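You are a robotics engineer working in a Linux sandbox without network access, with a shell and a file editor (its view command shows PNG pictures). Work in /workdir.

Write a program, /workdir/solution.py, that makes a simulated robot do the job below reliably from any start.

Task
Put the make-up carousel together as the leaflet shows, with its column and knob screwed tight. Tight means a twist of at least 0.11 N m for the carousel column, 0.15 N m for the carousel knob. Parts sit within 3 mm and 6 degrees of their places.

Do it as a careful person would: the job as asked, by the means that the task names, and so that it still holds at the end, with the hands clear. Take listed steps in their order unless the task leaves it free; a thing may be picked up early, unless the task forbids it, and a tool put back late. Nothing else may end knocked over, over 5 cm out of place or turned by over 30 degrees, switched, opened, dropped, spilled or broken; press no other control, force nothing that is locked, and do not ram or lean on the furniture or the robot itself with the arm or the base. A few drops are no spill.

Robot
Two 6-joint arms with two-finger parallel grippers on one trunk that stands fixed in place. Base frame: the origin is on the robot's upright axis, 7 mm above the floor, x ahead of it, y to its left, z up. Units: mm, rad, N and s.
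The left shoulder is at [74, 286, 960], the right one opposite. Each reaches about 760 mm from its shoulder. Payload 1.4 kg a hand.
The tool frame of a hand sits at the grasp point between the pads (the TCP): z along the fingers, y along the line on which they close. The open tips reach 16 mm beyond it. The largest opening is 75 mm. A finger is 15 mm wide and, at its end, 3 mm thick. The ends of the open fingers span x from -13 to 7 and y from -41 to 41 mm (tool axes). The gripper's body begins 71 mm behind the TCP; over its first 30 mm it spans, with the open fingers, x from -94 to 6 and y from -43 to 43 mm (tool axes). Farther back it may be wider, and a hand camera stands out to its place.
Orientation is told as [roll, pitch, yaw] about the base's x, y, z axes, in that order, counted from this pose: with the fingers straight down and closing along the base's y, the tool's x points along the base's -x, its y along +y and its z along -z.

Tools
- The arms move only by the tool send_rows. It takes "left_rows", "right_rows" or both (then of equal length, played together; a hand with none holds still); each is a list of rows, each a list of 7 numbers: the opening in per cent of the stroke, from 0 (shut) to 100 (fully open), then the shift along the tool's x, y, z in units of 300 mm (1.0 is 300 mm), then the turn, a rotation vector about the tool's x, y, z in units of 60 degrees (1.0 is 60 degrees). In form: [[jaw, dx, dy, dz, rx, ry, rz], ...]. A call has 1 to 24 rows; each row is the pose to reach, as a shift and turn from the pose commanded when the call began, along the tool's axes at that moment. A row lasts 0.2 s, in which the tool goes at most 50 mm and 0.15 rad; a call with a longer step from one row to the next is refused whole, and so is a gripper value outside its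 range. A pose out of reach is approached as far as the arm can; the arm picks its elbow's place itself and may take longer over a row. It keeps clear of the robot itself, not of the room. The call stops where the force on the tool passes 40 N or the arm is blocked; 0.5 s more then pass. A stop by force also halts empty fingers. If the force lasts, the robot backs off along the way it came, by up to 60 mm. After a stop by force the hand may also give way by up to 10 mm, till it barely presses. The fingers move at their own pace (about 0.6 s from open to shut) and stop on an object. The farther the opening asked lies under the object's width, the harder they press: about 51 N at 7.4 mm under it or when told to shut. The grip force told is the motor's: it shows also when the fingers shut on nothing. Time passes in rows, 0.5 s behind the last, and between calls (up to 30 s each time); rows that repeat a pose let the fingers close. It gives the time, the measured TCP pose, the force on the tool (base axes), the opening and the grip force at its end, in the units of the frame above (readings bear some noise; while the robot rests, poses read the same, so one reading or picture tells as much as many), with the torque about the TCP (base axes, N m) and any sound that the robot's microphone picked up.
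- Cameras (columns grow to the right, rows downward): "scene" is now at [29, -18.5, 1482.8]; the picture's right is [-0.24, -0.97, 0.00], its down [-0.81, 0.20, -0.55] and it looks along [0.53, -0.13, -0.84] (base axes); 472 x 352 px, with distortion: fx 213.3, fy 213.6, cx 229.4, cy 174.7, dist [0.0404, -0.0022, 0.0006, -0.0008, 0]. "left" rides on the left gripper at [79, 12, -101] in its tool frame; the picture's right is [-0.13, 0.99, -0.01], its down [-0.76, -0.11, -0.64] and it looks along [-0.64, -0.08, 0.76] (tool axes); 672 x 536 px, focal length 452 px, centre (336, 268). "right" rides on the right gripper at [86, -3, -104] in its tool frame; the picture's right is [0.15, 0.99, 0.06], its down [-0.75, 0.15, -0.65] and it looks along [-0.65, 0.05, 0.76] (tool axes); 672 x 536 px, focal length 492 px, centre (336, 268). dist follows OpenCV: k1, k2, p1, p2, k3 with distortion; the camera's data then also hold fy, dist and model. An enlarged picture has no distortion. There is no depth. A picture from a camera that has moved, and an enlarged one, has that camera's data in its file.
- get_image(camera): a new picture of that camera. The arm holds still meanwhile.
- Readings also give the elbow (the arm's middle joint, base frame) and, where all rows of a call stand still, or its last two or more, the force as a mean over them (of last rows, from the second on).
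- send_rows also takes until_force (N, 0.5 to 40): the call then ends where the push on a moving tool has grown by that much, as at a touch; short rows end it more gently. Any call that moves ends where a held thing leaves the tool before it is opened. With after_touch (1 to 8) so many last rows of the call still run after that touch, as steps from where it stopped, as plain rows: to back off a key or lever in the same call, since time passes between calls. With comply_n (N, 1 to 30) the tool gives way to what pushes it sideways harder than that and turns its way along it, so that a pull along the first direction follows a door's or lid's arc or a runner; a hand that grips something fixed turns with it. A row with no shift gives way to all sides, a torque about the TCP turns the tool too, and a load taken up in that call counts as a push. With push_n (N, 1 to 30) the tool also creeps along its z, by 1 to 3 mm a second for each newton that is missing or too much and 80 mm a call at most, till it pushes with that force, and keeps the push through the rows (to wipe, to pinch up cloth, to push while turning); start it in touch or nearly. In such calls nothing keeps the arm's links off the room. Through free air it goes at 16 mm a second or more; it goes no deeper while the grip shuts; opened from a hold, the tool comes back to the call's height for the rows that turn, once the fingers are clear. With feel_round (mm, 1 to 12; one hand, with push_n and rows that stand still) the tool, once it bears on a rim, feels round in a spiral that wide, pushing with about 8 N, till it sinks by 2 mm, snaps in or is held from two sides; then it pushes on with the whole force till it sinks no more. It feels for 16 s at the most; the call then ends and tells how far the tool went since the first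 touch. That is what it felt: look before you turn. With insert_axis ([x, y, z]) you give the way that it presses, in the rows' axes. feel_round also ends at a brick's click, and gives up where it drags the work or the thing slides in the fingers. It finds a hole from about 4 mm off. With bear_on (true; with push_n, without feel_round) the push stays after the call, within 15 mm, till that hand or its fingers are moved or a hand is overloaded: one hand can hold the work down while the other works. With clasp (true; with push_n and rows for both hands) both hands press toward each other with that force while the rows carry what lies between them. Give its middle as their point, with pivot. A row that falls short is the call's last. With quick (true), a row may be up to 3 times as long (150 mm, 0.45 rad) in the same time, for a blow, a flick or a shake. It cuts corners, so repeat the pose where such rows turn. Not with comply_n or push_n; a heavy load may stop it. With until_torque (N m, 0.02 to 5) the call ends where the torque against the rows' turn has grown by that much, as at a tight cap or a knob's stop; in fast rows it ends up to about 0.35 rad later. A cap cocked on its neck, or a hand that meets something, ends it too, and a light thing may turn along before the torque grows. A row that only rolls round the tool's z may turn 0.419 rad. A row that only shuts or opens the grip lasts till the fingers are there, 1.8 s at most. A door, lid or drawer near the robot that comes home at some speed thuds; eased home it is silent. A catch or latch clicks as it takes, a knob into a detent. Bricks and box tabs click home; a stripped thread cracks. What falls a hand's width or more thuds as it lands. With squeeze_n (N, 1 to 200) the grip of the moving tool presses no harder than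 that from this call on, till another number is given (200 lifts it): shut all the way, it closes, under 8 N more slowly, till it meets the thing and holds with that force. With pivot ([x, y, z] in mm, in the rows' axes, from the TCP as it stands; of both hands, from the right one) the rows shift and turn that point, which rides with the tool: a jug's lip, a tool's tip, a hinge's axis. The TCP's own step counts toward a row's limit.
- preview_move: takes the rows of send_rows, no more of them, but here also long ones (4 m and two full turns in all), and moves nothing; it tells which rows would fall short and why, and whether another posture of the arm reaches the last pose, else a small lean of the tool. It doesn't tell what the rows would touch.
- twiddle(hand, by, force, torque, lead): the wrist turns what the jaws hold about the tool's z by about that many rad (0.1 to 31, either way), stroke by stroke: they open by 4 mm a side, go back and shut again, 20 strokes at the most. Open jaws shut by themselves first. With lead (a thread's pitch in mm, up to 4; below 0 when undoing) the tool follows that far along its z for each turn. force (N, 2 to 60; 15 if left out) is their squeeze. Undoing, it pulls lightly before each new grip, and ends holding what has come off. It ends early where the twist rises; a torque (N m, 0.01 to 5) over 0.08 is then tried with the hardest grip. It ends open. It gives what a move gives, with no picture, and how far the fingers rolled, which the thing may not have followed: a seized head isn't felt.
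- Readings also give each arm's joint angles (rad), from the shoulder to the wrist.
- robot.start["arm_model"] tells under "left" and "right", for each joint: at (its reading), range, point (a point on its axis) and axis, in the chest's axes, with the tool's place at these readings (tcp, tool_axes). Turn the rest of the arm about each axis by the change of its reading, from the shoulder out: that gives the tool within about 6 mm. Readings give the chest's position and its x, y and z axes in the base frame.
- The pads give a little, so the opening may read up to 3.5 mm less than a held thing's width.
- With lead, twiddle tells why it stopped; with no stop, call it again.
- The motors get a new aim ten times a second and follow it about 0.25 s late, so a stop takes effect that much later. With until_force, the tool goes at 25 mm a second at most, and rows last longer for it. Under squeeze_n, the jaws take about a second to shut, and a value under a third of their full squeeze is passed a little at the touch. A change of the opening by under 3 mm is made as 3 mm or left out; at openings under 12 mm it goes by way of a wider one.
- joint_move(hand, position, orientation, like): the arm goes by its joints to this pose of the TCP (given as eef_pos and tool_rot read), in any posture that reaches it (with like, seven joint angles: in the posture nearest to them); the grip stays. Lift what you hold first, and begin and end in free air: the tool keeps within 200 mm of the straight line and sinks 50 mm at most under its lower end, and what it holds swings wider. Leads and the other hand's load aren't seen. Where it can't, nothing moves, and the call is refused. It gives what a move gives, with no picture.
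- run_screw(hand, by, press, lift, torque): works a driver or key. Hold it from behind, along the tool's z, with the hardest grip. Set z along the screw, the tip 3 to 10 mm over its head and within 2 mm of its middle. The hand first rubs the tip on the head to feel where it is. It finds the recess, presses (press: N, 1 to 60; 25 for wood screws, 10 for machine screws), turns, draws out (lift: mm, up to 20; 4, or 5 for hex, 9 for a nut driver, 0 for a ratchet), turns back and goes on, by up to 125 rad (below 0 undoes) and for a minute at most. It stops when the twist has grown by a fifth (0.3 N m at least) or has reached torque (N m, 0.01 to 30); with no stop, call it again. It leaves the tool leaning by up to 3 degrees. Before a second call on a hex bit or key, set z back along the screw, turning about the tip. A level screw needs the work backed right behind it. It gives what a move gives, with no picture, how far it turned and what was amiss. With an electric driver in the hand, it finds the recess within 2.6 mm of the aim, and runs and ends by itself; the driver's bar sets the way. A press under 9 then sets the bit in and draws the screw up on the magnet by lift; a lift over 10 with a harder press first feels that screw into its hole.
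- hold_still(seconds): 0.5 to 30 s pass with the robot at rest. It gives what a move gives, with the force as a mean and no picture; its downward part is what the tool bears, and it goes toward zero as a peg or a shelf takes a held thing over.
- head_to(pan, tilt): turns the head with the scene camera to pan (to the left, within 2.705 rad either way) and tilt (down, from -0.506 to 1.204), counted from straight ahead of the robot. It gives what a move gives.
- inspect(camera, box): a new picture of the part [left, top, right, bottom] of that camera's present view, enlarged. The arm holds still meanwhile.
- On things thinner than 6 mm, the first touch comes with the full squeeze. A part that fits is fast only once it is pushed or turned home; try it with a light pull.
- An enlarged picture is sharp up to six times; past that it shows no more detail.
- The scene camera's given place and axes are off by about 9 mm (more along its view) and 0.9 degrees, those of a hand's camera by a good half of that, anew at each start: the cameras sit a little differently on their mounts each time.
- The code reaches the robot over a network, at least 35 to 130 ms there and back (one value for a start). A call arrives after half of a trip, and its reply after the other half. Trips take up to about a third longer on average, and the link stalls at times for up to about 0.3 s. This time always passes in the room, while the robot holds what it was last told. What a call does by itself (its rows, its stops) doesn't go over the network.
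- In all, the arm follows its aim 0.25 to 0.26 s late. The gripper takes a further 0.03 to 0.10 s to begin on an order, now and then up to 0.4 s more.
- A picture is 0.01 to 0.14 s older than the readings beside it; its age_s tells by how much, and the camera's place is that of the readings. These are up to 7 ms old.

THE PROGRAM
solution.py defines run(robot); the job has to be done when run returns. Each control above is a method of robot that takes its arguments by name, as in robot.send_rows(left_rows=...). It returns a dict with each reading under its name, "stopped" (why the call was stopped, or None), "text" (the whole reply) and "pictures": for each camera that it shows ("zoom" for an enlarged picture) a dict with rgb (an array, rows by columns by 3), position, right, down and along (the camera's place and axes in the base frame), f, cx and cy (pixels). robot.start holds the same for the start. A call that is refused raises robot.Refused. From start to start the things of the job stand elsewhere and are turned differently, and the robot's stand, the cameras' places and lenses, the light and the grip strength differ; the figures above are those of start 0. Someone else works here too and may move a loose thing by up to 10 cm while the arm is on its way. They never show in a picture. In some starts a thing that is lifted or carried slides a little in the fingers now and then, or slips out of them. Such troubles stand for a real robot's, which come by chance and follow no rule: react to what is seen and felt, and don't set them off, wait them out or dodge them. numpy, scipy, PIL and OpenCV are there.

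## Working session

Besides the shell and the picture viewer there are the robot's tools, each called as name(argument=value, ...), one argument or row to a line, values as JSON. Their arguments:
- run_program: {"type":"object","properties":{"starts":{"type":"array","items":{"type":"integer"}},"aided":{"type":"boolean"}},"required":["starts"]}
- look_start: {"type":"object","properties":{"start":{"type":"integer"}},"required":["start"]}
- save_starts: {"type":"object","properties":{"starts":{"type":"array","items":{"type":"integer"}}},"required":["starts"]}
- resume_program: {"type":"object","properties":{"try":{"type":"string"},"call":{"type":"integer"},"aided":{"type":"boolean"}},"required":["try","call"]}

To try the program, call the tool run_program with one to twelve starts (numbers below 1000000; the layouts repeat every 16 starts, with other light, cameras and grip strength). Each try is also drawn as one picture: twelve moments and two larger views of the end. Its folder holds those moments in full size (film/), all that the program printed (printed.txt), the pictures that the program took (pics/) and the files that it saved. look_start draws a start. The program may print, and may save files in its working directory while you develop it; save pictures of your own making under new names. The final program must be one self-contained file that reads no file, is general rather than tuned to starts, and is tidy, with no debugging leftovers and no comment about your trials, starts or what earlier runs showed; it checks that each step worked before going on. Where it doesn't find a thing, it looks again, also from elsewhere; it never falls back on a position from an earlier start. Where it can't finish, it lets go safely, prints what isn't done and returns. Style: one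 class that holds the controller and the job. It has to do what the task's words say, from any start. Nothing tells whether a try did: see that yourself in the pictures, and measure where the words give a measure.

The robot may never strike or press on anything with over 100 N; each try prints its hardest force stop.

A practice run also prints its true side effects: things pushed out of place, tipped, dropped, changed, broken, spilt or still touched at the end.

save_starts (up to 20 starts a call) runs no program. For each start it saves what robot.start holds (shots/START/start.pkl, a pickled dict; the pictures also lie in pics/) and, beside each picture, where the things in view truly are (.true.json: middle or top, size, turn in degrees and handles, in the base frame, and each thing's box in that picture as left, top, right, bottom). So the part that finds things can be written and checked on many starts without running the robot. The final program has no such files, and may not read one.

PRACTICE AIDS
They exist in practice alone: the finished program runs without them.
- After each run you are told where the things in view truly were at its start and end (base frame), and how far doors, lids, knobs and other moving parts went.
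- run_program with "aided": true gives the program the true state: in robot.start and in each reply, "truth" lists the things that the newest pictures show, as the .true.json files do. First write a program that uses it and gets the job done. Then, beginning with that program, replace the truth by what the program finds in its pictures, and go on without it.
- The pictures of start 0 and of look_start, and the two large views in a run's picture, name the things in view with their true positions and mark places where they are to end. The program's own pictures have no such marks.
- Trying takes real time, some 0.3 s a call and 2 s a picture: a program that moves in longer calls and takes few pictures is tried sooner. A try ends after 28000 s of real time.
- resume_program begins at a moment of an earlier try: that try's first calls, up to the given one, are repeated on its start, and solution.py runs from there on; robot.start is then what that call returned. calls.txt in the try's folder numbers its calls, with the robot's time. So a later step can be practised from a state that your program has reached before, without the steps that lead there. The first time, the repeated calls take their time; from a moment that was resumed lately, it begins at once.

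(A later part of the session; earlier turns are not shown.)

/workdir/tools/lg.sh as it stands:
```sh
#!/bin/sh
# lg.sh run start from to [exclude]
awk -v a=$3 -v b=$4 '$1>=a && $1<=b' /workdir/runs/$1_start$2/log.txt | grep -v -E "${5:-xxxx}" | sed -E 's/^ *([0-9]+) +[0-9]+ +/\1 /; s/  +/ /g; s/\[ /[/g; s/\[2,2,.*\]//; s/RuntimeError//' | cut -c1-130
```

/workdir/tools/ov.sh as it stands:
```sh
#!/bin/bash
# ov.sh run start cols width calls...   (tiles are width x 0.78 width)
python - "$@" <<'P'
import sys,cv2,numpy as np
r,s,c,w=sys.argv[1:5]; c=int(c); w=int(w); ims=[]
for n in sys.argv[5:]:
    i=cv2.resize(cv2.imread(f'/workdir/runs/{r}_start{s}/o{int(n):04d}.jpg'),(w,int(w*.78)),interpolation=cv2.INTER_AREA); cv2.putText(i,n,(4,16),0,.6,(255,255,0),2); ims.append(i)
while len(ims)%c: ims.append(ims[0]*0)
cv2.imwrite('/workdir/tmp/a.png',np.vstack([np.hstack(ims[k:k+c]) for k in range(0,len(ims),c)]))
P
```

```bash
cd /workdir && cat src/c_estimate.py
```

```text
# ---------------------------------------------------------------- the job

TABLE, SCALE, HEAD = 0, 1, slice(2, 8)
GOOD_FIT, SURE_FIT = 0.41, 0.46
NUDGED = np.array([4, 4, 0.3, 0.005, 0.005, 0.1])
SLIPPED = np.array([4, 0.3, 4, 0.03, 0.15, 0.03])
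SEARCH_ORDER = ("lower tier", "upper tier", "foot", "cup", "divider", "column", "knob", "ring")
FOREIGN_HEIGHT, TRUNK_RADIUS, ARMS_APART = 28, 140, 12
JOINT_SPARE, RISE, PINCH = 0.06, 65, 19
ABOVE, BEHIND, ALONG = np.array([(1, 0), (0.1, 1), (0, 1)])
PITCH, MOST_TURNS, SNUG, TIGHT = 1.25, 12, 0.22, 0.42
ATTEMPTS, MOST_STEPS, REGRASP_COST = 6, 40, 6
# The detours that are tried first, as changes of the joints midway, early and late on a way.
LIFT, STRETCH = np.array([(0, -1, 0, 1, 0, 0), (0, 0.5, -1, 0.5, 0, 0)])
EMPTY_DETOURS = [np.outer((up, 0, 0), LIFT) for up in np.arange(0, 0.8, 0.1)]
LOADED_DETOURS = sorted((np.outer((0.5, 0.6, 0.6), up * LIFT) + np.outer((out, 0, 0), STRETCH)
                         for up in np.arange(0, 0.5, 0.04) for out in (0, 0.15, 0.3)), key=np.linalg.norm)


class CarouselJob:
    """The estimate of the world, the control of both arms and the job's steps."""

    def __init__(self, robot):
        self.robot = robot
        self.random = np.random.default_rng(0)
        self.state = np.array([738.0, 1.0, 0, 0, 0, 0, 0, 0])
        self.covariance = np.diag([10, 0.05, 5, 5, 8, 0.01, 0.01, 0.01]) ** 2
        self.arms = [self.make_arm("left", 1), self.make_arm("right", -1)]
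        self.parts = [Record(slot=self.add_states(np.zeros(6)), kind=kind, shape=shape, pose=None,
                             parent=None, arm=None, seat=None, fitted=False, tight=False,
                             marked=True, upright=0, doubted=False, seen=None, style=None)
                      for kind, shape in SHAPES.items() for _ in range(COUNTS.get(kind, 1))]
        self.foot, self.ring, self.lower, self.column, self.upper, self.knob, self.holder = (
            part for part in self.parts if part.kind not in COUNTS)
        self.lens = robot.start["pictures"]["scene"]
        self.table_room = self.free_room = np.full(MAP_POINTS.shape[:2], 999.0)
        self.overview = self.reserved = None
        self.prepared, self.mishaps = False, 0
        self.note(robot.start)

    # ------------------------------------------------------------ the estimate

    @property
    def scale(self):
        return self.state[SCALE]

    def add_states(self, spreads):
        first = len(self.state)
        self.state = np.pad(self.state, (0, len(spreads)))
        self.covariance = np.pad(self.covariance, (0, len(spreads)))
        self.covariance[first:, first:] = np.diag(spreads) ** 2
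        return slice(first, len(self.state))

    def make_arm(self, name, side):
        base, read = shift(60, side * 300, 960), read_pose(self.robot.start, name)
        return Record(name=name, side=side, base=base, read=read, aim=read,
                      joints=joints_for(base, read), directions=np.zeros(6),
                      opening=STROKE, jaw=STROKE,
                      mount=inverse(read) @ camera_pose(self.robot.start["pictures"][name]),
                      mount_slot=self.add_states([3.3, 3.3, 4.5, 0.006, 0.006, 0.006]),
                      base_slot=self.add_states(BASE_ERRORS),
                      error_slot=self.add_states(np.ones(JOINT_ERRORS.size + len(BUILD_ERRORS))),
                      drift_slot=self.add_states(DRIFT))

    def note(self, reply):
        """Take in the readings that a call gave."""
        self.reply = reply
        for arm in self.arms:
            arm.opening = reply[arm.name + "_grip_width"]
            self.note_pose(arm, read_pose(reply, arm.name))

    def note_pose(self, arm, read):
        joints = joints_for(arm.base, read)
        change = joints - arm.joints
        arm.read, arm.joints = read, joints
        arm.directions = np.clip(arm.directions + change / 0.003, -1, 1)
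        arm.frames = joint_frames(arm.base, joints)
        arm.twists = error_twists(arm.frames, joints, arm.directions)
        # What the error model leaves over is new at every posture.
        kept, slot = np.exp(-length(change) / 0.5), arm.drift_slot
        self.state[slot] *= kept
        self.covariance[slot] *= kept
        self.covariance[:, slot] *= kept
        self.unsettle(arm, np.sqrt(1 - kept ** 2) * np.interp(joints[2], (0.3, 0.9), (2.5, 1)))

    def floor(self):
        """The base frame in the world, and the slopes of its twist by the state."""
        slopes = np.zeros((6, len(self.state)))
        slopes[2, TABLE] = -1
        return shift(z=-self.state[TABLE]), slopes

    def corrected(self, pose, slopes, slot):
        """A pose and its slopes, after the twist that the state holds in a slot."""
        pose = pose @ motion(self.state[slot])
        slopes[:, slot] += adjoint(pose)
        return pose, slopes

    def locate_hand(self, arm):
        error, slopes = self.floor()
        twist, twist_slopes = base_error(arm.joints, self.state[arm.base_slot])
        slopes[:, arm.base_slot] = adjoint(error @ arm.base) @ twist_slopes
        error = error @ arm.base @ motion(twist) @ inverse(arm.base)
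        for twists, step in zip(arm.twists, motion(arm.twists @ self.state[arm.error_slot])):
            slopes[:, arm.error_slot] += adjoint(error) @ twists
            error = error @ step
        return self.corrected(error @ arm.read, slopes, arm.drift_slot)

    def locate_camera(self, view):
        if view.arm:
            hand, slopes = self.locate_hand(view.arm)
            return self.corrected(hand @ view.arm.mount, slopes, view.arm.mount_slot)
        floor, slopes = self.floor()
        return self.corrected(floor @ view.given, slopes, HEAD)

    def locate_carrier(self, part):
        if part.arm:
            return self.locate_hand(part.arm)
        if part.parent:
            return self.locate(part.parent)
        return np.eye(4), np.zeros((6, len(self.state)))

    def locate(self, part):
        carrier, slopes = self.locate_carrier(part)
        return self.corrected(carrier @ part.pose, slopes, part.slot)

    def where(self, part):
        return self.locate(part)[0]

    def hand(self, arm):
        return self.locate_hand(arm)[0]

    def loosen(self, part, spreads, frame=None):
        """Allow for a motion of the part, given in a frame (level axes if none)."""
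        pose = self.where(part)
        frame = shift(*self.middle(part)) if frame is None else frame
        root = adjoint(inverse(pose) @ frame) * spreads
        self.covariance[part.slot, part.slot] += root @ root.T

    def middle(self, part):
        return self.where(part)[:3] @ (0, 0, part.shape.height * self.scale / 2, 1)

    def put(self, part, pose, spreads, parent=None, arm=None, frame=None, kept=(0,) * 6):
        """Set a part's pose in the world and what carries it from now on.

        What is known of the twist components that are marked in kept is carried
        over. These and the new spreads are in the frame (level axes if none).
        """
        slopes = self.locate(part)[1] if any(kept) else 0
        part.parent, part.arm = parent, arm
        carrier, carrier_slopes = self.locate_carrier(part)
        part.pose = inverse(carrier) @ pose
        frame = shift(*self.middle(part)) if frame is None else frame
        rows = ((adjoint(inverse(pose) @ frame) * kept) @ adjoint(inverse(frame))
                @ (slopes - carrier_slopes))
        self.covariance[part.slot] = rows @ self.covariance
        self.covariance[:, part.slot] = self.covariance @ rows.T
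        self.loosen(part, spreads, frame)

    def spread(self, slopes, blur):
        return slopes @ self.covariance @ slopes.T + np.diag(blur ** 2)

    def update(self, fit):
        """Take a fitted outline into the estimate."""
        cross = self.covariance @ fit.slopes.T
        gain = cross @ np.linalg.inv(np.eye(7) + fit.information @ self.spread(fit.slopes, fit.blur))
        self.state += gain @ fit.pull
        self.covariance -= gain @ fit.information @ cross.T
        self.covariance = (self.covariance + self.covariance.T) / 2
        for part in self.known():
            part.pose = part.pose @ motion(self.state[part.slot])
            self.state[part.slot] = 0

    def known(self):
        return [part for part in self.parts if part.pose is not None]

    def of_kind(self, kind):
        return [part for part in self.parts if part.kind == kind]

    def lose(self, part):
        part.pose = part.parent = part.arm = part.seen = None
        part.fitted = part.tight = False

    def in_holder(self, part):
        return part.kind == "divider" and not (part.arm or part.parent) and part.pose[2, 2] > 0.93

    def robot_balls(self, arm):
        """Balls that fill an arm and its hand, in the world."""
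        return np.r_[move_balls(self.hand(arm), hand_balls(arm.opening, arm.mount[:3, 3])),
                     move_balls(self.floor()[0], arm_balls(arm.frames))]

    # ------------------------------------------------------------ seeing

    def view_from(self, picture, arm=None):
        """A view, with what stands in the way of sight at this moment."""
        view = make_view(picture, arm)
        if arm:
            self.note_pose(arm, view.given @ inverse(arm.mount))
        view.balls = move_balls(inverse(self.locate_camera(view)[0]),
                                np.vstack([self.robot_balls(each) for each in self.arms]))
        return view

    def hand_view(self, arm):
        return self.view_from(self.robot.get_image(camera=arm.name)["pictures"][arm.name], arm)

    def in_sight(self, view, part, pose, seen, points):
        """Which points of a part can be seen; pose is in the world, seen in the camera."""
        local = apply(seen, points)
        shown = in_picture(view, project(view, local)) & (local[:, 2] > 40)
        if not shown.any():
            return shown
        eye = inverse(seen)[:3, 3]
        shown &= ~hidden_by_part(part.shape, points / self.scale, eye / self.scale, -0.4)
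        shown &= ~hidden_by_balls(view.balls, local, np.zeros(3))
        line = unit(local.mean(0))
        size = length(local - local.mean(0)).max()
        for other in self.known():
            if other is part:
                continue
            frame = inverse(pose) @ self.where(other)
            middle = (seen @ frame)[:3] @ (0, 0, other.shape.height / 2, 1)
            reach = size + 1.1 * np.hypot(other.shape.radius, other.shape.height / 2)
            if length(middle - line * (middle @ line)) < reach:
                both = apply(inverse(frame), np.r_[points, [eye]]) / self.scale
                shown &= ~hidden_by_part(other.shape, both[:-1], both[-1], 0)
        return shown

    def visible_edges(self, view, part, pose, seen):
        edges = outline(part.shape, inverse(seen)[:3, 3] / self.scale, part.marked) * self.scale
        if self.in_holder(part):
            edges = edges[edges[:, 2] > 12]
        return edges[self.in_sight(view, part, pose, seen, edges[:, :3])]

    def fit(self, view, part, sighted=False):
        """Fit a part's outline near where it is expected; None if it isn't in sight.

        A part that was just sighted in this view keeps to its place in it.
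        """
        camera, camera_slopes = self.locate_camera(view)
        pose, slopes = self.locate(part)
        seen = inverse(camera) @ pose
        slopes = np.r_[adjoint(inverse(pose)) @ (slopes - camera_slopes),
                       np.eye(1, len(self.state), SCALE) / self.scale]
        blur = 0.1 * np.r_[1, 1, 1, np.full(4, 1 / part.shape.radius)]
        spread = 1.5 * self.spread(slopes, 4 * blur)
        facing = abs(unit(inverse(seen)[:3, 3])[1]) if part.kind == "divider" else np.inf
        # Seen edge on, a plate tells little of how it lies within its own plane.
        blur[[0, 2, 4]] *= 1 + 1.5 / max(facing, 0.08) ** 2
        blur *= 10 if part is self.holder else 1
        if sighted:
            across = np.c_[np.cross(unit(inverse(seen)[:3, 3]), np.eye(3)), np.zeros((3, 4))]
            spread = np.linalg.inv(np.linalg.inv(spread) + across.T @ across / 3 ** 2)
        fit = fit_outline(view, lambda at: self.visible_edges(view, part, pose, at),
                          seen, spread, self.random)
        if fit:
            fit.slopes, fit.blur, fit.facing = slopes, blur, facing
        return fit

    def surprise(self, fit):
        """The square of how far a fit would move the estimate, in standard deviations."""
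        spread = self.spread(fit.slopes, fit.blur)
        pull = np.linalg.solve(np.eye(7) + fit.information @ spread, fit.pull)
        return pull @ spread @ pull

    def freedom(self, part):
        """What moves if a part does so unnoticed: the body, its spreads and their frame."""
        if part.arm:
            return part, SLIPPED, self.hand(part.arm)
        if not part.fitted:
            return part, NUDGED, None
        wide = (self.lower, self.upper) if self.lower.fitted else (self.foot,)
        return self.foot, NUDGED * (part in wide), None

    def observe(self, view, part):
        """Look for a part where it is expected, then as far off as it may have moved.

        True if it is there, False if it isn't, None if the view can't tell.
        """
        fit = self.fit(view, part)
        if not fit or len(fit.edges) < np.clip(len(part.shape.edges) / 5, 35, 90):
            return None
        edge_on = fit.facing < 0.15
        if edge_on and (fit.score < GOOD_FIT or self.surprise(fit) > 16):
            return None
        body, spreads, frame = self.freedom(part)
        if fit.score < SURE_FIT + 0.05 and spreads.any() and not edge_on:
            before = self.covariance.copy()
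            self.loosen(body, spreads, frame)
            second = self.fit(view, part)
            self.covariance = before
            if second and second.score > fit.score + 0.05 and len(second.edges) >= 35:
                fit = second
        if fit.score < GOOD_FIT or (self.surprise(fit) > 25 and not spreads.any()):
            return False
        for share in (0.1, 0.3, 1, 3):
            if self.surprise(fit) > 16:
                self.loosen(body, spreads * share, frame)
                if view.arm:
                    self.unsettle(view.arm, 1)
        self.update(fit)
        return True

    def look(self, view, parts=None):
        """Observe the parts in a view, the clearest first, and note which were seen."""
        camera = inverse(self.locate_camera(view)[0])

        def clearness(part):
            pose = self.where(part)
            edges = self.visible_edges(view, part, pose, camera @ pose)
            return len(edges) * (part.kind != "divider")

        parts = sorted(parts or self.known(), key=clearness, reverse=True)
        before, outcomes = self.snapshot(), []
        # A false first match makes the others fail, so then another part goes first.
        for first in range(3):
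            self.revert(before)
            for part in parts[first:] + parts[:first]:
< truncated lines 319-376 >
...local[2], 1300))

    def table_view(self):
        """A sharp view of the whole table, pieced together from enlarged pictures."""
        focal, size = 850, np.array([1340, 670])
        whole = np.zeros((*size[::-1], 3), np.uint8)
        for bearing in itertools.product((-0.52, 0.52, 0), (-0.1925, 0.1925)):
            tile = self.enlarged(np.array(bearing), focal)
            ratio = focal / tile["f"]
            offset = size / 2 - 0.5 - ratio * (np.array([tile["cx"], tile["cy"]]) - 0.5)
            cv2.warpAffine(np.asarray(tile["rgb"], np.uint8), np.c_[np.eye(2) * ratio, offset],
                           size.tolist(), whole, borderMode=cv2.BORDER_TRANSPARENT)
        return self.view_from(dict(tile, rgb=whole, f=focal, cx=size[0] / 2, cy=size[1] / 2))

    # ------------------------------------------------------------ finding

    def view_tints(self, view):
        """The tints of a view's pixels, counted from the table's."""
        x, y = grid(np.arange(420, 740, 10), np.arange(-500, 200, 10))
        pixels = project(view, apply(inverse(self.locate_camera(view)[0]), np.c_[x, y, 0 * x]))
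        pixels = np.r_[pixels[in_picture(view, pixels)], [view.size / 3]]
        tint = tints(view.image)
        return tint - np.median(sample(tint, pixels[None])[0], axis=0)

    def map_table(self, view):
        """Map how far each spot lies from the table's rim and from foreign things."""
        pixels = project(view, apply(inverse(self.locate_camera(view)[0]), MAP_POINTS))
        tint = self.view_tints(view)
        bare = sample(has_colour("table", tint).astype(np.float32), pixels) > 0.5
        lit = bare & (sample(tint, pixels)[..., 0] > -0.5)
        _, labels, sizes, _ = cv2.connectedComponentsWithStats(
            cv2.erode(lit.astype(np.uint8), np.ones((5, 5))))
        largest = labels == 1 + sizes[1:, cv2.CC_STAT_AREA].argmax()
        table = cv2.fillConvexPoly(np.zeros(bare.shape, np.uint8),
                                   cv2.convexHull(cv2.findNonZero(largest.astype(np.uint8))), 1)
        self.table_room = MAP_CELL * cv2.distanceTransform(table, cv2.DIST_L2, 5)
        foreign = table & ~bare & (sample(self.unexplained(view), pixels) > 0.5)
        _, labels, sizes, _ = cv2.connectedComponentsWithStats(
            cv2.morphologyEx(foreign, cv2.MORPH_OPEN, np.ones((3, 3))))
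        foreign = (labels > 0) & (sizes[labels, cv2.CC_STAT_AREA] > 50)
        self.free_room = MAP_CELL * cv2.distanceTransform(np.uint8(~foreign), cv2.DIST_L2, 5)

    def rest_poses(self, part, usual=True):
        """The usual, or else the unusual, ways for a part to rest on the table."""
        shape, yaws = part.shape, spins(36)
        centred = shift(z=-shape.height * self.scale / 2)
        standing = np.eye(4)[None]
        lying = yaws @ shift(z=shape.radius * self.scale) @ turn("y", 90 * DEG) @ centred
        if part.kind == "divider":
            if usual:
                return spins(72)[:36] @ shift(z=8 * self.scale)
            leans = turn("x", np.radians([0, 20, 40, 60, 75, 90])) @ turn("y", [0.2, 0, 0, 0, 0, 0])
            heights = shift(z=self.scale * np.array([31, 31, 28, 23, 16, 8]))
            return (yaws[:, None] @ heights @ leans @ centred).reshape(-1, 4, 4)
        if shape.colour == "gold":
            return lying if usual else standing
        return lying if part.kind == "cup" and not usual else standing

    def likely_poses(self, view, part, rests, tint, fresh):
        """The places on the table where a part's colour and outline match best."""
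        camera = inverse(self.locate_camera(view)[0])
        coloured = has_colour(part.shape.colour, tint).astype(np.float32)
        density, grown = cv2.blur(coloured * fresh, (25, 25)), cv2.dilate(coloured, np.ones((3, 3)))
        border = edge_directions(cv2.merge([cv2.GaussianBlur(30 * coloured, (0, 0), 1)] * 3))
        view = Record(**{**vars(view),
                         "fields": {0: (edge_field(view, 0) + border) * fresh[..., None]}})
        dx, dy = grid(*[np.arange(-51, 52, 3.0)] * 2)
        height = (rests[0] @ (0, 0, part.shape.height * 0.8, 1))[2]
        poses, scores = [np.zeros((0, 4, 4))], [[]]
        for x, y in zip(*grid(np.arange(290, 900, 105), np.arange(-680, 640, 105))):
            spots = np.c_[x + dx, y + dy, height + 0 * dx]
            near = sample(density, project(view, apply(camera, spots))[None])[0] > 0.06
            near &= (on_map(self.table_room, spots) > 0) & (self.reach_to(spots).min(0) < 790)
            for rest in rests if near.any() else ():
                eye = inverse(camera @ shift(x, y) @ rest)[:3, 3] / self.scale
                edges = outline(part.shape, eye, part.shape.fold <= 2)
                edges = thinned(edges[~hidden_by_part(part.shape, edges[:, :3], eye, -0.4)], 48)
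                trial = shift(x + dx[near], y + dy[near]) @ rest
                points = apply(camera @ trial, coloured_points(part.shape, eye)[:20] * self.scale)
                covered = sample(grown, project(view, points)).mean(1)
                match = edge_match(view, edges * self.scale, camera @ trial, 1.5)
                match *= np.minimum(covered / (0.8 if part.kind == "divider" else 0.25), 1) ** 2
                best = np.argsort(-match)[:40]
                poses.append(trial[best])
                scores.append(match[best])
        poses = np.vstack(poses)[np.argsort(-np.concatenate(scores))]
        return spaced(poses, 11, 8 + COUNTS.get(part.kind, 0))

    def unexplained(self, view, but=None):
        """A mask of the pixels that show none of the known parts, but one."""
        camera = inverse(self.locate_camera(view)[0])
        mask = np.ones(view.image.shape[:2], np.float32)
        for part in self.known():
            for piece in () if part is but else part.shape.pieces:
                points = apply(camera @ self.where(part), piece * self.scale)
                if points[:, 2].min() > 20:
                    hull = cv2.convexHull(project(view, points).round().astype(np.int32))
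                    cv2.fillConvexPoly(mask, hull, 0)
        return cv2.erode(mask, np.ones((3, 3)))

    def looks_right(self, view, part, seen, tint):
        """Whether a part, so seen, has its colour, and has some bare table round it."""
        def share(colour, points):
            return has_colour(colour, sample(tint, project(view, apply(seen, points))[None])).mean()

        shape = part.shape
        covered = share(shape.colour, coloured_points(shape, inverse(seen)[:3, 3]) * self.scale)
        if part.kind == "divider" and (
                covered < 0.65 or share("plum", shape.edges[:, :3] * 1.25 - 6 * UP) > 0.8
                or share("pink", shape.inside) > share("plum", shape.inside) + 0.5):
            return False
        around = apply(inverse(self.where(part)) @ shift(*self.middle(part)[:2]),
                       circle_edge(max(shape.radius, shape.height / 2) + 22, 0)[:, :3])
        return covered > 0.25 and share("table", around) > 0.2

    def overlaps(self, part):
        """Whether a part, where it is thought to be, would run into another."""
        points = apply(self.where(part), part.shape.inside * self.scale)
        least = 6 if part.kind == "divider" and part.upright else -0.5 if part.upright else -2
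        return any(self.distance(other, points).min() < least
                   for other in self.known() if other not in (part, self.holder))

    def distance(self, part, points):
        """Signed distance of points in the world from a part."""
        local = apply(inverse(self.where(part)), points) / self.scale
        return distance_to(part.shape, local) * self.scale

    def find(self, view, kind, usual=True, earlier=()):
        """Search a view of the table for the lost parts of one kind."""
        lost = [part for part in self.of_kind(kind) if part.pose is None]
        if not lost:
            return
        tint, fresh = self.view_tints(view), self.unexplained(view, self.holder)
        toppled = kind == "divider" and not usual
        lean = 0.03 if kind in ("divider", "knob", "column") or not usual else 0.001
        resting = (8, 0.15, 0.15) if toppled else (20 * lean, lean, lean)
        least = SURE_FIT + 0.06 if toppled else GOOD_FIT if kind == "divider" else SURE_FIT

        def attempt(part, pose):
            part.marked, part.upright = part.shape.fold <= 2 and not toppled, 0 if toppled else np.inf
            part.doubted = kind == "divider" and (toppled or self.prepared)
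            self.put(part, pose, (3 + 3 * toppled, 3, *resting, 4 * lean))
            fit = None if self.overlaps(part) else self.fit(view, part, sighted=True)
            good = (fit and fit.score > least and fit.facing > 0.3 * toppled
                    and self.looks_right(view, part, fit.pose, tint)
                    and sample(fresh, project(view, apply(fit.pose, part.shape.inside))[None]).mean() > 0.1)
            part.pose = None
            return fit if good else None

        poses = self.likely_poses(view, lost[0], self.rest_poses(lost[0], usual), tint, fresh)
        fits = [(attempt(lost[0], pose), pose) for pose in (*earlier, *poses)]
        fits = sorted((pair for pair in fits if pair[0]),
                      key=lambda pair: (0.3 - pair[0].score) * np.sqrt(len(pair[0].edges)))
        wanted = len(lost)
        for first, pose in fits:
            fit = lost and first.score > fits[0][0].score - 0.1 and attempt(lost[0], pose)
            if fit:
                part = lost.pop(0)
                self.put(part, pose, (200, 200, *resting, 20 * lean))
                self.update(fit)
                if part.shape.fold > 2:
                    self.observe_turn(view, part)
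                fresh = self.unexplained(view, self.holder)
        if len(lost) < wanted:
            self.find(view, kind, usual, [pose for _, pose in fits])

    def find_all(self, view):
        # After a mishap, a lost divider may well have toppled.
        if self.mishaps % 2:
            self.find(view, "divider", False)
        for usual, kind in itertools.product((True, False), SEARCH_ORDER):
            self.find(view, kind, usual)

    def forget_missing(self, view):
        """Give up the places of the loose parts that a view of the table doesn't bear out."""
        camera, tint = inverse(self.locate_camera(view)[0]), self.view_tints(view)
        for part in self.loose():
            if part.seen and part.kind == "divider" and not part.parent:
                part.seen = bool(self.looks_right(view, part, camera @ self.where(part), tint))
            if part.seen is False:
                self.lose(part)

    def find_carousel(self, view):
        """See anew where the carousel stands and how its tiers are turned."""
        base = self.lower if self.lower.fitted else self.foot
        if base.fitted and base.seen is False:
            now, tint = self.where(base), self.view_tints(view)
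            rests = shift(*-now[:2, 3]) @ now[None]
            for pose in self.likely_poses(view, base, rests, tint, np.ones_like(tint[..., 0]))[:1]:
                self.put(self.foot, pose @ inverse(now) @ self.foot.pose, NUDGED)
            self.look(view)
        dividers = [part for part in self.of_kind("divider") if part.fitted]

        def match(pose):
            self.lower.pose = pose
            return sum(fit.score for fit in (self.fit(view, part) for part in dividers) if fit)

        if self.lower.fitted:
            self.observe_turn(view, self.upper if self.upper.fitted else self.lower)
        if len(dividers) < len(SLOTS) and any(part.seen is False for part in dividers):
            self.lower.pose = max(self.lower.pose @ spins(6), key=match)

    def find_holder(self, view):
        """Search for the holder under the dividers that stand in it."""
        poses = np.array([self.where(part) for part in self.known() if self.in_holder(part)])
        if self.holder.seen or len(poses) < 3:
            return
        self.lose(self.holder)
        camera, shape = inverse(self.locate_camera(view)[0]), self.holder.shape
        guess = (shift(*np.median(poses[:, :2, 3], 0))
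                 @ turn("z", np.angle(-np.exp(2j * heading(poses)).sum()) / 2))
        x, y, yaw = grid(np.arange(-50, 51, 2), np.arange(-26, 27, 2), np.arange(-14, 15, 1.5) * DEG)
        poses = guess @ turn("z", yaw) @ shift(x, y)
        eye = inverse(camera @ guess)[:3, 3] / self.scale
        edges = shape.edges[~hidden_by_part(shape, shape.edges[:, :3], eye, -0.4)]
        masked = Record(**{**vars(view),
                           "fields": {0: edge_field(view, 0) * self.unexplained(view)[..., None]}})
        poses = poses[np.argsort(-edge_match(masked, edges * self.scale, camera @ poses, 1.5))]
        fits = []
        for pose in spaced(poses, 6, 8):
            self.put(self.holder, pose, (2, 2, 0.02, 0.001, 0.001, 0.02))
            fits.append((self.fit(view, self.holder, sighted=True), pose))
        fit, pose = max(fits, key=lambda pair: pair[0].score if pair[0] else 0)
        self.put(self.holder, pose, (30, 30, 0.02, 0.001, 0.001, 0.2))
        if fit and fit.score > GOOD_FIT:
            self.update(fit)

    def observe_top(self, view, part):
        """Weigh up which long edge of a divider has the round corners, and take that as its top."""
        pose, marks = self.where(part), part.shape.edges[:part.shape.marks] * self.scale
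        seen = inverse(self.locate_camera(view)[0]) @ pose
        over = shift(z=part.shape.height * self.scale) @ turn("x", np.pi)
        for sign, way in ((1, np.eye(4)), (-1, over)):
            shown = marks[self.in_sight(view, part, pose @ way, seen @ way, marks[:, :3])]
            if len(shown):
                part.upright += sign * len(shown) * (edge_match(view, shown, seen[None] @ way, 0.7)[0] - 0.1)
        if part.upright < 0:
            part.upright *= -1
            self.put(part, pose @ over, np.zeros(6), part.parent, part.arm, kept=(1,) * 6)

    def observe_turn(self, view, part):
        """Find how a tier is turned, from scratch, by its ribs or seats."""
        pose, shape = self.where(part), part.shape
        seen = inverse(self.locate_camera(view)[0]) @ pose
        fine = turn("z", np.arange(-5, 5, 0.5) * DEG)
        turns, scores = [], []
        for coarse in turn("z", (np.arange(0, 360 / shape.fold, 10) + 5 - 180 / shape.fold) * DEG):
            marks = shape.edges[:shape.marks] * self.scale
            marks = marks[self.in_sight(view, part, pose @ coarse, seen @ coarse, marks[:, :3])]
            if len(marks) > 12:
                turns += list(coarse @ fine)
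                scores += list(edge_match(view, marks, seen @ coarse @ fine, 0.7))
        if turns:
            part.marked = True
            self.put(part, pose @ turns[np.argmax(scores)], (0.5, 0.5, 0, 0, 0, 0.02),
                     part.parent, part.arm, pose, kept=(1, 1, 1, 1, 1, 0))
        return self.observe(view, part)
```

```bash
cd /workdir && sed -n 316,378p src/c_estimate.py; tools/lg.sh 032 75 515 610 "settled|lift" | head -70
```

```text
        for first in range(3):
            self.revert(before)
            for part in parts[first:] + parts[:first]:
                part.seen = self.observe(view, part)
            seen = [part.seen for part in parts]
            outcomes.append((seen.count(True) - seen.count(False), self.snapshot()))
            if seen.count(False) <= max(seen.count(True) / 3, 1):
                break
        self.revert(max(outcomes, key=lambda outcome: outcome[0])[1])

    def snapshot(self):
        return self.state.copy(), self.covariance.copy(), [dict(vars(part)) for part in self.parts]

    def revert(self, snapshot):
        self.state, self.covariance = snapshot[0].copy(), snapshot[1].copy()
        for part, fields in zip(self.parts, snapshot[2]):
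            vars(part).update(fields)

    def unsettle(self, arm, amount):
        """Allow for more of the tool's twist that its readings don't show."""
        self.covariance[arm.drift_slot, arm.drift_slot] += np.diag(amount * DRIFT) ** 2

    def observe_fingers(self, view):
        """Learn how a hand's camera sits from the outline of its own fingers."""
        arm = view.arm
        mount = arm.mount @ motion(self.state[arm.mount_slot])
        edges = []
        for side in (1, -1):
            pad_shows = side * mount[1, 3] < arm.opening / 2 - 8
            for corners in [FINGER_OUTSIDE] + [FINGER_BACK] * int(pad_shows):
                corners = (corners + (0, arm.opening / 2, 0)) * (1, side, 1)
                edges += [segment_edge(a, b, 2) for a, b in zip(corners, corners[1:])]
        edges = np.vstack(edges)
        slopes = np.zeros((7, len(self.state)))
        slopes[:6, arm.mount_slot] = -adjoint(mount)
        blur = np.array([0.2, 0.1, 0.2, 0.005, 0.005, 0.005, 0.004])
        fit = fit_outline(
            view, lambda seen: edges[in_picture(view, project(view, apply(seen, edges[:, :3])), 45)],
            inverse(mount), self.spread(slopes, blur), self.random)
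        if not fit or fit.score < GOOD_FIT:
            return False
        fit.slopes, fit.blur = slopes, blur
        self.update(fit)
        return True

    def enlarged(self, bearing, focal):
        """An enlarged picture of the head camera, round a bearing (right, down)."""
        lens = self.lens
        size = np.array(lens["rgb"].shape[1::-1])
        square = np.dot(bearing, bearing)
        k1, k2 = lens.get("dist", (0, 0))[:2]
        middle = (lens["cx"], lens["cy"]) + (1 + k1 * square + k2 * square ** 2) * lens["f"] * bearing
        half = size / 2 * lens["f"] / focal
        middle = np.clip(middle, half, size - half)
        box = np.r_[middle - half, middle + half].round(2).tolist()
        return self.robot.inspect(camera="scene", box=box)["pictures"]["zoom"]

    def head_view(self, point):
        """A close view of a point from the head."""
        local = inverse(self.locate_camera(self.overview)[0])[:3] @ np.r_[point, 1]
        return self.view_from(self.enlarged(local[:2] / local[2], 1300))

    def table_view(self):
515 look l 1.2 col50(28.6,2d) cup61 cup78
515 RAISE ('the column has moved')
515 PRINT Trouble: the column has moved.
515 recover
515 survey
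522 look H low74 div71 div68 div79 div70 div65 div61 col66 upp73 kno70 cup79 cup79 cup70 hol53
522 lay_on column
522 take column #1
522 pick column view #2
522 reach_for left column [-8.6 2.3 48.2] 47.70
524 look l 0.9 col59 cup63 cup76
527 look l 0.5 col60 cup63 cup70
529 jaw 25.0 33.7
533 look l 0.6 col*54(1.4,1d) cup63 cup75
534 look H col*60
534 bring_over column #1 40.45
535 insert column
536 look l 0.6 div49 div56 col*58
537 look H col*?77
540 look l 1.2 div!33 div43 col*53
541 look H col*75
546 lowered 12.9 True [-0.1 0.2 10.7 -0.2 -0.1] [1. -0. 4.]
547 lowered 6.4 True [-0.2 -0. 6.4 -0.4 -0.1] [2. -0. 4.]
547 lowered 6.4 True [-0.2 -0. 6.4 -0.4 -0.1] [2. -0. 4.]
547 lowered 6.4 True [-0.2 -0. 6.4 -0.4 -0.1] [2. -0. 4.]
547 lowered 7.5 True [-0.2 -0. 6.4 -0.4 -0.1] [2. -0. 4.]
547 lowered 7.5 True [-0.2 -0. 6.4 -0.4 -0.1] [2. -0. 4.]
547 offset insert [-0.2 -0. 6.4 -0.4 -0.1 0.1]
549 look l 0.1 div50 col*50(9.2,7d)
550 look H col*69 low81
550 offset on_stud [7.8 -3. 8.6 -2.7 -6.1 0.7]
550 offset insert [7.8 -3. 8.6 -2.7 -6.1 0.7]
551 insert column
552 look l 0.3 div51 col*51
553 look H col*72
556 look l 1.3 div77 div51 div80 div61 div68 div57 col*48
557 look H col*?0
571 lowered 12.9 False [1.2 -2.2 14.3 -2. -0.9] [-2. 0. -5.]
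573 lowered 6.4 False [4. -6.9 13.6 -4.2 -2.3] [-3. 2. -19.]
573 wiggle left 3
576 lowered 6.4 False [7.6 -10.8 12.7 -6.2 -3.4] [-6. 3. -31.]
576 wiggle left 6
579 lowered 6.4 False [11.7 -13.9 12.4 -7.7 -4.7] [-9. 4. -43.]
579 offset insert [11.7 -13.9 12.4 -7.7 -4.7 2.5]
579 offset insert [11.7 -13.9 12.4 -7.7 -4.7 2.5]
580 take column #1
580 bring_over column #1 40.45
581 insert column
582 look l 1.6 div68 div57 div63 div68 col*50(7.7,6d) kno52
583 look H col*65 low58
587 look l 0.6 div46 col*48
588 look H col*70 low57
592 lowered 12.9 True [-0.3 -0.2 11.8 -0.3 0. ] [1. 0. 3.]
595 lowered 6.4 False [1.3 -0.5 9.2 0.5 -1.1] [1. 0. -7.]
595 wiggle left 3
596 lowered 6.4 True [-0.3 -0.2 3.2 -0.2 -0.6] [1. -1. -1.]
596 lowered 6.4 True [-0.3 -0.2 3.2 -0.2 -0.6] [1. -1. -1.]
596 lowered 7.5 True [-0.3 -0.2 3.2 -0.2 -0.6] [1. -1. -1.]
596 lowered 7.5 True [-0.3 -0.2 3.2 -0.2 -0.6] [1. -1. -1.]
596 offset insert [-0.3 -0.2 3.2 -0.2 -0.6 -0.3]
598 look l 0.2 div49 col*58(4.1,1d)
599 look H col*62(3.2,1d) low55
599 offset on_stud [-0.1 -0.4 3.9 -0.7 -0.1 1.9]
599 let_go column [491.8 -51. 68.4] [1,1,3,0.04,0.04,0.04] lower tier
604 look l 0.5 col42(10.4,3d)
604 check_seat column left 5
604 offset sits [9. 4.8 7.5 -1.3 -1.5 -1.5]
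604 CHECKPOINT lay_on ('column',) True cpu 41
604 screw column
604 align lower tier [left,right] 0.08
```

```bash
cd /workdir && cat src/f_job.py
```

```text
    # ------------------------------------------------------------ fitting

    def place_foot(self):
        """Set the foot where both arms can work on it."""
        self.next_part("foot")
        spot = self.choose_spot()
        self.reserved = np.r_[spot, self.lower.shape.radius * self.scale + 10][None]
        self.clear_ground(self.reserved, self.foot)
        goals = shift(*spot)[None]
        self.take(self.foot, goals)
        self.set_down(self.foot, goals)
        self.confirm(self.foot)
        self.put(self.foot, shift(*self.foot.pose[:3, 3]), np.zeros(6), kept=(1, 1, 1, 1, 1, 0))
        self.foot.fitted = True

    def risk(self, part):
        """How likely it is that taking a part upsets others: through the holder, or at once."""
        if part.kind != "divider":
            return 0
        foot = apply(self.where(part), self.scale * segment_edge((-35, 0, 9), (35, 0, 9))[:, :3])
        play = 0 if self.holder.pose is None else self.distance(self.holder, foot).min()
        return min(self.grips_here(part)[1].min(), 40) - np.clip(play, -2, 6) + 10 * part.doubted

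    def next_part(self, kind):
        """A part of a kind that is still to be fitted; it is searched for if need be."""
        for search in (self.survey, lambda: self.search(kind), None):
            parts = [part for part in self.known() if part.kind == kind and not part.fitted]
            if parts:
                begun = [part for part in parts if part.arm or part.parent]
                return begun[0] if begun else min(
                    parts, key=lambda part: self.risk(part) + self.mishaps ** 3 * self.random.random())
            if search:
                search()
        raise RuntimeError(f"a {kind} is nowhere to be seen")

    def free_seats(self, kind):
        seats = self.scaled(PLACES[kind].seats)
        for part in self.of_kind(kind):
            if part.fitted:
                seats = seats[length((seats - part.seat)[:, :3, 3]) > 10]
        return seats

    def carrier_for(self, part):
        return self.of_kind(PLACES[part.kind].on)[0]

    def seat_of(self, part):
        """Where a part is to sit, in the world."""
        return self.where(self.carrier_for(part)) @ part.seat

    def offset(self, part):
        """A part's pose, counted from its seat."""
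        return inverse(self.seat_of(part)) @ self.where(part)

    def lower_to(self, part, height, lean=None):
        """Lower a held part gently to a height over its seat; False if it sticks before.

        With a lean, it is kept in line with a spot that far from the seat's middle.
        """
        def offset():
            return (self.where(part) - self.seat_of(part))[:3, 3]

        aim = offset()[2]
        while offset()[2] > height:
            if aim < offset()[2] - 9:
                return False
            step = np.clip(offset()[2] - height, 2.5, 2.5 if lean is not None else 8)
            aside = (0, 0) if lean is None else np.clip(0.6 * (lean - offset())[:2], -1.2, 1.2)
            self.nudge(part.arm, np.r_[aside, -step])
            aim -= step
        return True

    def on_stud(self, part):
        """Look whether a held part has come down round its stud, and hasn't swung aside in the fingers."""
        self.relax(part.arm)
        self.check_hold(part, self.lower, slip=1)
        offset = shift(z=-PLACES[part.kind].thread) @ self.offset(part)
        return length(offset[:3, 3]) < 5 and offset[2, 2] > np.cos(8 * DEG)

    def insert(self, part):
        """Lower a held part from above into its seat; where it sticks, lift it and give False."""
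        arm, place = part.arm, PLACES[part.kind]
        mouth, plate = place.mouth * self.scale, part.kind == "divider"
        # A divider comes down clear of the hub, then finds its slot by leaning on it.
        outward = unit(self.where(self.carrier_for(part))[:3, :2] @ part.seat[:2, 3]) * plate
        for spare, tolerance in ((13, 1.5), (5, 0.8)):
            self.check_hold(part, self.carrier_for(part))
            self.steer(part, shift(*2 * outward + (mouth + spare) * UP) @ self.seat_of(part), tolerance)
        if plate:
            self.nudge(arm, -2.5 * outward)
        self.lower_to(part, mouth + 0.5, -outward)
        for height, radii in ((mouth - 6, (3, 6)), (place.thread + 2.5, (3,))):
            # Circling would only spin the tier under a divider.
            for radius in () if plate else radii:
                if not self.lower_to(part, height):
                    self.wiggle(arm, radius)
            if not self.lower_to(part, height):
                break
        self.loosen(self.foot, 0.5 * NUDGED)
        if self.offset(part)[2, 3] < place.thread + 4 and (not place.thread or self.on_stud(part)):
            return True
        self.steer(part, shift(z=mouth + 15 - self.offset(part)[2, 3]) @ self.where(part), pace=5)
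        self.loosen(part, 0.5 * SLIPPED, self.hand(arm))
        return False

    def lay_on(self, kind):
        """Bring the next part of a kind to its seat, or to the start of its thread."""
        part, place = self.next_part(kind), PLACES[kind]
        carrier, seats = self.carrier_for(part), self.free_seats(kind)
        for _ in range(3):
            self.take(part, self.where(carrier) @ seats)
            arm, frame = part.arm, self.where(carrier)
            part.seat = inverse(frame) @ self.bring_over(part, frame @ seats, place.mouth * self.scale + 28)
            if self.insert(part) or self.insert(part):
                break
            if kind == "divider":
                self.present(part)
        else:
            raise RuntimeError(f"the {kind} doesn't go into its seat")
        self.let_go(part, shift(z=place.thread) @ self.seat_of(part), (1, 1, 3, 0.04, 0.04, 0.04), carrier)
        self.check_seat(part, arm, place.thread)

    def confirm(self, part):
        """Make sure that a part was seen where it is thought to be."""
        if not part.seen:
            self.look(self.head_view(self.middle(part)), [part])
        if part.seen is False:
            raise RuntimeError(f"the {part.kind} isn't where it should be")

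    def sits(self, part, thread):
        """Whether a part is in its seat, or on the start of its thread above it."""
        offset = shift(z=-thread) @ self.offset(part)
        angles = turn_vector(offset @ turn("z", -heading(offset) * (part.shape.fold == 1)))
        # A part that is down on a pin is in place, though it hides what it has pushed along.
        weights = (1, 1, 1) if part.kind in COUNTS else (0.2, 0.2, 1)
        return length(offset[:3, 3] * weights) < 2.5 + thread / 3 and length(angles) < 5 * DEG

    def check_seat(self, part, arm, thread=0):
        """Look till a part is seen to sit right, and take it as fitted from then on."""
        part.fitted, views = False, self.views_of(part, arm)
        while not (part.seen and self.sits(part, thread)):
            view = next(views, None)
            if view is None:
                raise RuntimeError(f"the {part.kind} doesn't sit right")
            self.loosen(self.foot, 0.5 * NUDGED)
            self.loosen(part, (1, 1, 2, 0.03, 0.03, 0.03))
            self.look(view)
        spin = turn("z", heading(self.offset(part)) * (part.shape.fold > 2))
        if part is self.lower:
            self.foot.pose = shift(*(self.where(part) - self.seat_of(part))[:2, 3]) @ self.foot.pose
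        self.put(part, shift(z=thread) @ self.seat_of(part) @ spin,
                 (0.3, 0.3, 0.4 + thread / 3, 0.005, 0.005, 0.01), part.parent,
                 kept=(0, 0, 0, 0, 0, part.shape.fold > 2))
        part.fitted = True

    # ------------------------------------------------------------ screwing

    def screwing_grips(self, arm, part, ignored=()):
        """Rings of grips on a part's top, in clockwise order; and which the arm has room for."""
        style = part.style
        hands = style.hands[style.hands[:, 2, 2] < -0.6]
        grips = spins(48)[::-1] @ self.scaled(style.contacts[-1]) @ hands[:, None]
        poses = shift(z=[[[0]], [[-8]]]) @ self.where(part) @ grips
        free = np.isfinite(self.pose_costs(arm, poses, self.opening_for(style), (part, *ignored)))
        free &= joint_room(self.joints_at(arm, poses)) > 1.5 * JOINT_SPARE
        free &= joint_room(self.joints_at(arm, backed_off(poses, 45 * ABOVE))) > 0
        return grips, free.all(0)

    def tier_grips(self, tier):
        """Grips on a fitted tier: on the upper one's rim, or on the lower one's dividers from outside."""
        if tier is self.upper:
            return self.grips(tier, tier.style).poses.reshape(-1, 4, 4)
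        spin, depth, tilt = grid((0, np.pi), (10, 22), np.r_[-55:-30:5, 45:80:5] * DEG)
        return (self.scaled(SLOTS[:, None] @ shift(depth, 0, 38)) @ turn("z", spin) @ TOOL_DOWN
                @ turn("y", -tilt) @ shift(1.5, 0, -10)).reshape(-1, 4, 4)

    def plan_brace(self, arm, part):
        """The grip on the lower tier that leaves an arm most room, and if loose parts block it."""
        helper, braces = self.other(arm), self.tier_grips(self.lower)
        grips, good = self.screwing_grips(arm, part, (helper,))
        swept = self.balls_at(arm, self.where(part) @ grips[good], STROKE)
        poses = self.where(self.lower) @ braces
        now, cleared = (self.approach_costs(helper, poses, PINCH, (arm, *ignored), RISE * BEHIND)
                        for ignored in ((), self.movable()))
        costs = np.minimum(now, cleared + 3)
        for k in np.flatnonzero(np.isfinite(costs)):
            free = good.copy()
            free[good] = ball_gaps(swept, self.balls_at(helper, poses[k], 3)).min(-1) > ARMS_APART + 5
            costs[k] += 40 / (len(best_stroke(grips, free)) + 1)
        if np.isinf(costs.min()):
            raise RuntimeError("there is no room to hold the carousel")
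        return braces[costs.argmin()], np.isinf(now[costs.argmin()])

    def brace(self, arm, part):
        """Have the other hand hold the lower tier while an arm screws a part."""
        helper = self.other(arm)
        grip, blocked = self.plan_brace(arm, part)
        if blocked:
            hand = self.where(self.lower) @ grip
            balls = np.vstack([self.balls_at(helper, backed_off(hand, share * RISE * BEHIND), STROKE)
                               for share in (0, 0.5, 1)])
            self.clear_ground(balls[balls[:, 2] - balls[:, 3] < 75] + (0, 0, 0, 5))
            self.park(arm)
        self.reach_for(helper, self.lower, grip, PINCH, RISE * BEHIND)
        self.set_jaw(helper, 0, 45)
        if helper.opening < 0.8:
            raise RuntimeError("the fingers missed the divider")

    def sweep(self, arm, poses, **options):
        """Take the hand through poses, pressing down a little and losing its sideways lag."""
        lag = (arm.aim - arm.read)[:3, 3]
        self.play(arm, [shift(*lag[:2] * fade, -4) @ self.reading_for(arm, pose)
                        for pose, fade in zip(poses, np.linspace(1, 0, len(poses)))], **options)

    def run_down(self, arm, part):
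        """Turn a part stroke by stroke; True once it withstands the twist.

        A stroke starts with a firm grip, which tightens a part that is down. It goes
        on with a light one, which slips where the part meets its seat.
        """
        grips = best_stroke(*self.screwing_grips(arm, part))
        if len(grips) < 7:
            raise RuntimeError(f"there is no room to turn the {part.kind}")
        opening = self.opening_for(part.style)
        self.reach_for(arm, part, grips[0], opening, 45 * ABOVE)
        for turns in np.arange(0, MOST_TURNS, (len(grips) - 1) / 48):
            height = max(PLACES[part.kind].thread - PITCH * turns, 0)
            poses = shift(z=height - self.offset(part)[2, 3]) @ self.where(part) @ grips
            self.settle(arm, poses[0], 1.5)
            self.set_jaw(arm, 0)
            if arm.opening < 0.7 * part.style.width:
                raise RuntimeError(f"the fingers missed the {part.kind}")
            for step in range(1, 6):
                self.sweep(arm, poses[[step, step]])
                twist = self.reply[arm.name + "_wrist_torque"][2]
                if twist < SNUG and step > 1:
                    break
                if twist > TIGHT or step == 5:
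                    return True
            self.sweep(arm, poses[step:], squeeze_n=10)
            self.relax(arm)
            self.set_jaw(arm, opening)
            reached = length(turn_vector(inverse(poses) @ self.hand(arm))).argmin()
            self.sweep(arm, poses[reached::-1])
        return False

    def misalignment(self, tier):
        """Look how far a tier is turned from its heading, give or take sixths of a turn."""
        view = self.head_view(self.middle(tier))
        self.observe_turn(view, tier)
        self.look(view)
        if tier is self.lower:
            return wrap(heading(self.where(tier)) - SIDEWAYS, 60 * DEG)
        angle = heading(self.offset(tier))
        tier.seat = tier.seat @ turn("z", angle - wrap(angle, 60 * DEG))
        return wrap(angle, 60 * DEG)

    def align(self, tier, arms, tolerance):
        """Swing a tier round its axis to its heading, with one of the arms."""
        grips = self.tier_grips(tier)
        for _ in range(3):
            for arm in arms:
                self.park(arm)
            turns = turn("z", -self.misalignment(tier) * np.arange(3) / 2)
            if abs(heading(turns[-1])) < tolerance:
                return
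            hands = self.where(tier) @ turns[::2, None] @ grips
            costs = np.sum([lean_costs(hands) + self.approach_costs(arm, hands, PINCH, (), RISE * BEHIND)
                            for arm in arms], 1)
            if np.isinf(costs.min()):
                return
            side, way = np.unravel_index(costs.argmin(), costs.shape)
            arm, grip = arms[side], grips[way]
            self.reach_for(arm, tier, grip, PINCH, RISE * BEHIND)
            self.set_jaw(arm, 0, 10)
            for pose in self.where(tier) @ turns[1:]:
                self.move(arm, pose @ grip, 4)
            self.settle(arm, pose @ grip, 1.5)
            self.put(tier, pose, (0.3, 0.3, 0.3, 0.005, 0.005, 0.05), tier.parent)
            self.loosen(self.foot, 0.5 * NUDGED)
            self.back_off(arm, PINCH, RISE * BEHIND)
        self.park(arm)

    def screw(self, kind):
        """Screw a part tight, while the other hand keeps the carousel from turning along."""
        part = self.of_kind(kind)[0]
        arm = self.nearest_arm(part)
        arm, helper = (arm, self.other(arm)) if self.mishaps % 4 < 2 else (self.other(arm), arm)
        if part.seen is False:
            self.check_seat(part, arm, PLACES[kind].thread / 2)
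        self.align(self.lower, self.arms, 4.5 * DEG)
        self.brace(arm, part)
        if part is self.knob:
            self.align(self.upper, [arm], 3.5 * DEG)
        tight = self.run_down(arm, part)
        self.loosen(self.foot, 0.5 * NUDGED)
        self.back_off(arm, self.opening_for(part.style))
        self.back_off(helper, PINCH, RISE * BEHIND)
        self.park(helper)
        if not tight:
            raise RuntimeError(f"the {kind} doesn't get tight")
        self.put(part, self.seat_of(part), (0.5, 0.5, 3, 0.02, 0.02, 0), part.parent)
        self.set_jaw(arm, STROKE)
        self.look(self.hand_view(arm))
        self.check_seat(part, arm)
        part.tight = True
        self.survey()

    # ------------------------------------------------------------ the whole job

    def search(self, kind):
        """Look over the table with the hands' cameras till a loose part of a kind shows."""
        for arm, x, y in itertools.product(self.arms[::-1], (420, 600), (90, 320)):
            poses = self.viewpoints(arm, np.array([x, y * arm.side, 0]), 380)
            if len(poses) and not any(part.kind == kind for part in self.loose()):
                self.park(self.other(arm))
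                arm.jaw = STROKE
                self.travel(arm, poses[(poses @ arm.mount)[:, 2, 2].argmin()])
                view = self.hand_view(arm)
                self.look(view)
                self.find_all(view)

    def prepare(self):
        """Find the parts, and learn the errors of the arms and cameras on them."""
        self.note(self.robot.head_to(pan=0, tilt=0.97))
        self.survey()
        if len(self.known()) < 5:
            raise RuntimeError("the parts are not to be seen")
        for arm in self.arms:
            self.calibrate(arm)
        self.survey()
        self.prepared = True

    def withdraw(self, arm):
        """Open the fingers a little and draw them away from things, the way that has most room."""
        opening = min(arm.opening + 14, STROKE)
        aways = 50 * np.array([ABOVE, BEHIND, (ABOVE + BEHIND) / 2])
        poses = np.array([[backed_off(self.hand(arm), share * away) for share in (0.3, 0.6, 1)]
                          for away in aways])
        gaps = self.gaps(arm, move_balls(poses, self.moving_balls(arm, opening))).min(2)
        self.back_off(arm, opening, aways[np.minimum(gaps, 10).sum(1).argmax()])

    def recover(self):
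        """After a mishap: get the hands clear and see anew where everything is."""
        for arm in sorted(self.arms, key=lambda arm: -arm.read[2, 3]):
            part, gap = self.held(arm), self.gaps(arm, self.robot_balls(arm)).min()
            if part:
                self.set_jaw(arm, 0, part.style.squeeze)
                if not self.still_held(part):
                    self.lose(part)
            if self.held(arm):
                self.move(arm, shift(z=40 * (gap < 60)) @ self.hand(arm))
                if part.kind == "divider":
                    return
                self.set_down(part, self.resting_places(part))
            elif gap < 20:
                self.withdraw(arm)
        self.survey()

    def check_work(self):
        """Make sure that the fitted parts still sit right, and get the hands clear."""
        self.survey()
        for part in [part for part in self.known() if part.parent and part.seen is False]:
            self.check_seat(part, self.nearest_arm(part))
        for arm in self.arms:
            self.park(arm)

    def give_up(self):
        """Leave what the hands hold on the table, and get them clear."""
        self.recover()
        for arm in self.arms:
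            if self.held(arm):
                self.set_down(self.held(arm), self.resting_places(self.held(arm)))
            self.park(arm)

    def persist(self, step, *arguments):
        """Carry a step out, starting over after mishaps; False if it doesn't succeed."""
        for self.mishaps in range(ATTEMPTS):
            try:
                if self.mishaps:
                    self.recover()
                step(*arguments)
                return True
            except (RuntimeError, self.robot.Refused) as trouble:
                print(f"Trouble: {trouble}.")
        return False

    def steps_left(self):
        """What is still to be done, in the leaflet's order."""
        steps = [] if self.prepared else [("finding the parts", self.prepare)]
        if not self.foot.fitted:
            steps.append(("placing the foot", self.place_foot))
        for kind, place in PLACES.items():
            for part in self.of_kind(kind):
                if not part.fitted:
                    steps.append((f"fitting the {kind}", self.lay_on, kind))
                if place.thread and not part.tight:
                    steps.append((f"tightening the {kind}", self.screw, kind))
        return steps

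    def run(self):
        for _ in range(MOST_STEPS):
            if not self.steps_left():
                self.persist(self.check_work)
            if not (self.steps_left() and self.persist(*self.steps_left()[0][1:])):
                break
        left = ", ".join(step[0] for step in self.steps_left())
        if left:
            self.persist(self.give_up)
        print(f"Not done: {left}." if left else "The carousel is built.")


def run(robot):
    CarouselJob(robot).run()
```

```bash
cd /workdir && tools/ov.sh 032 75 4 450 537 541 549 550 553 557 582 583 588 598 599 604
```

```text
(no output)
```

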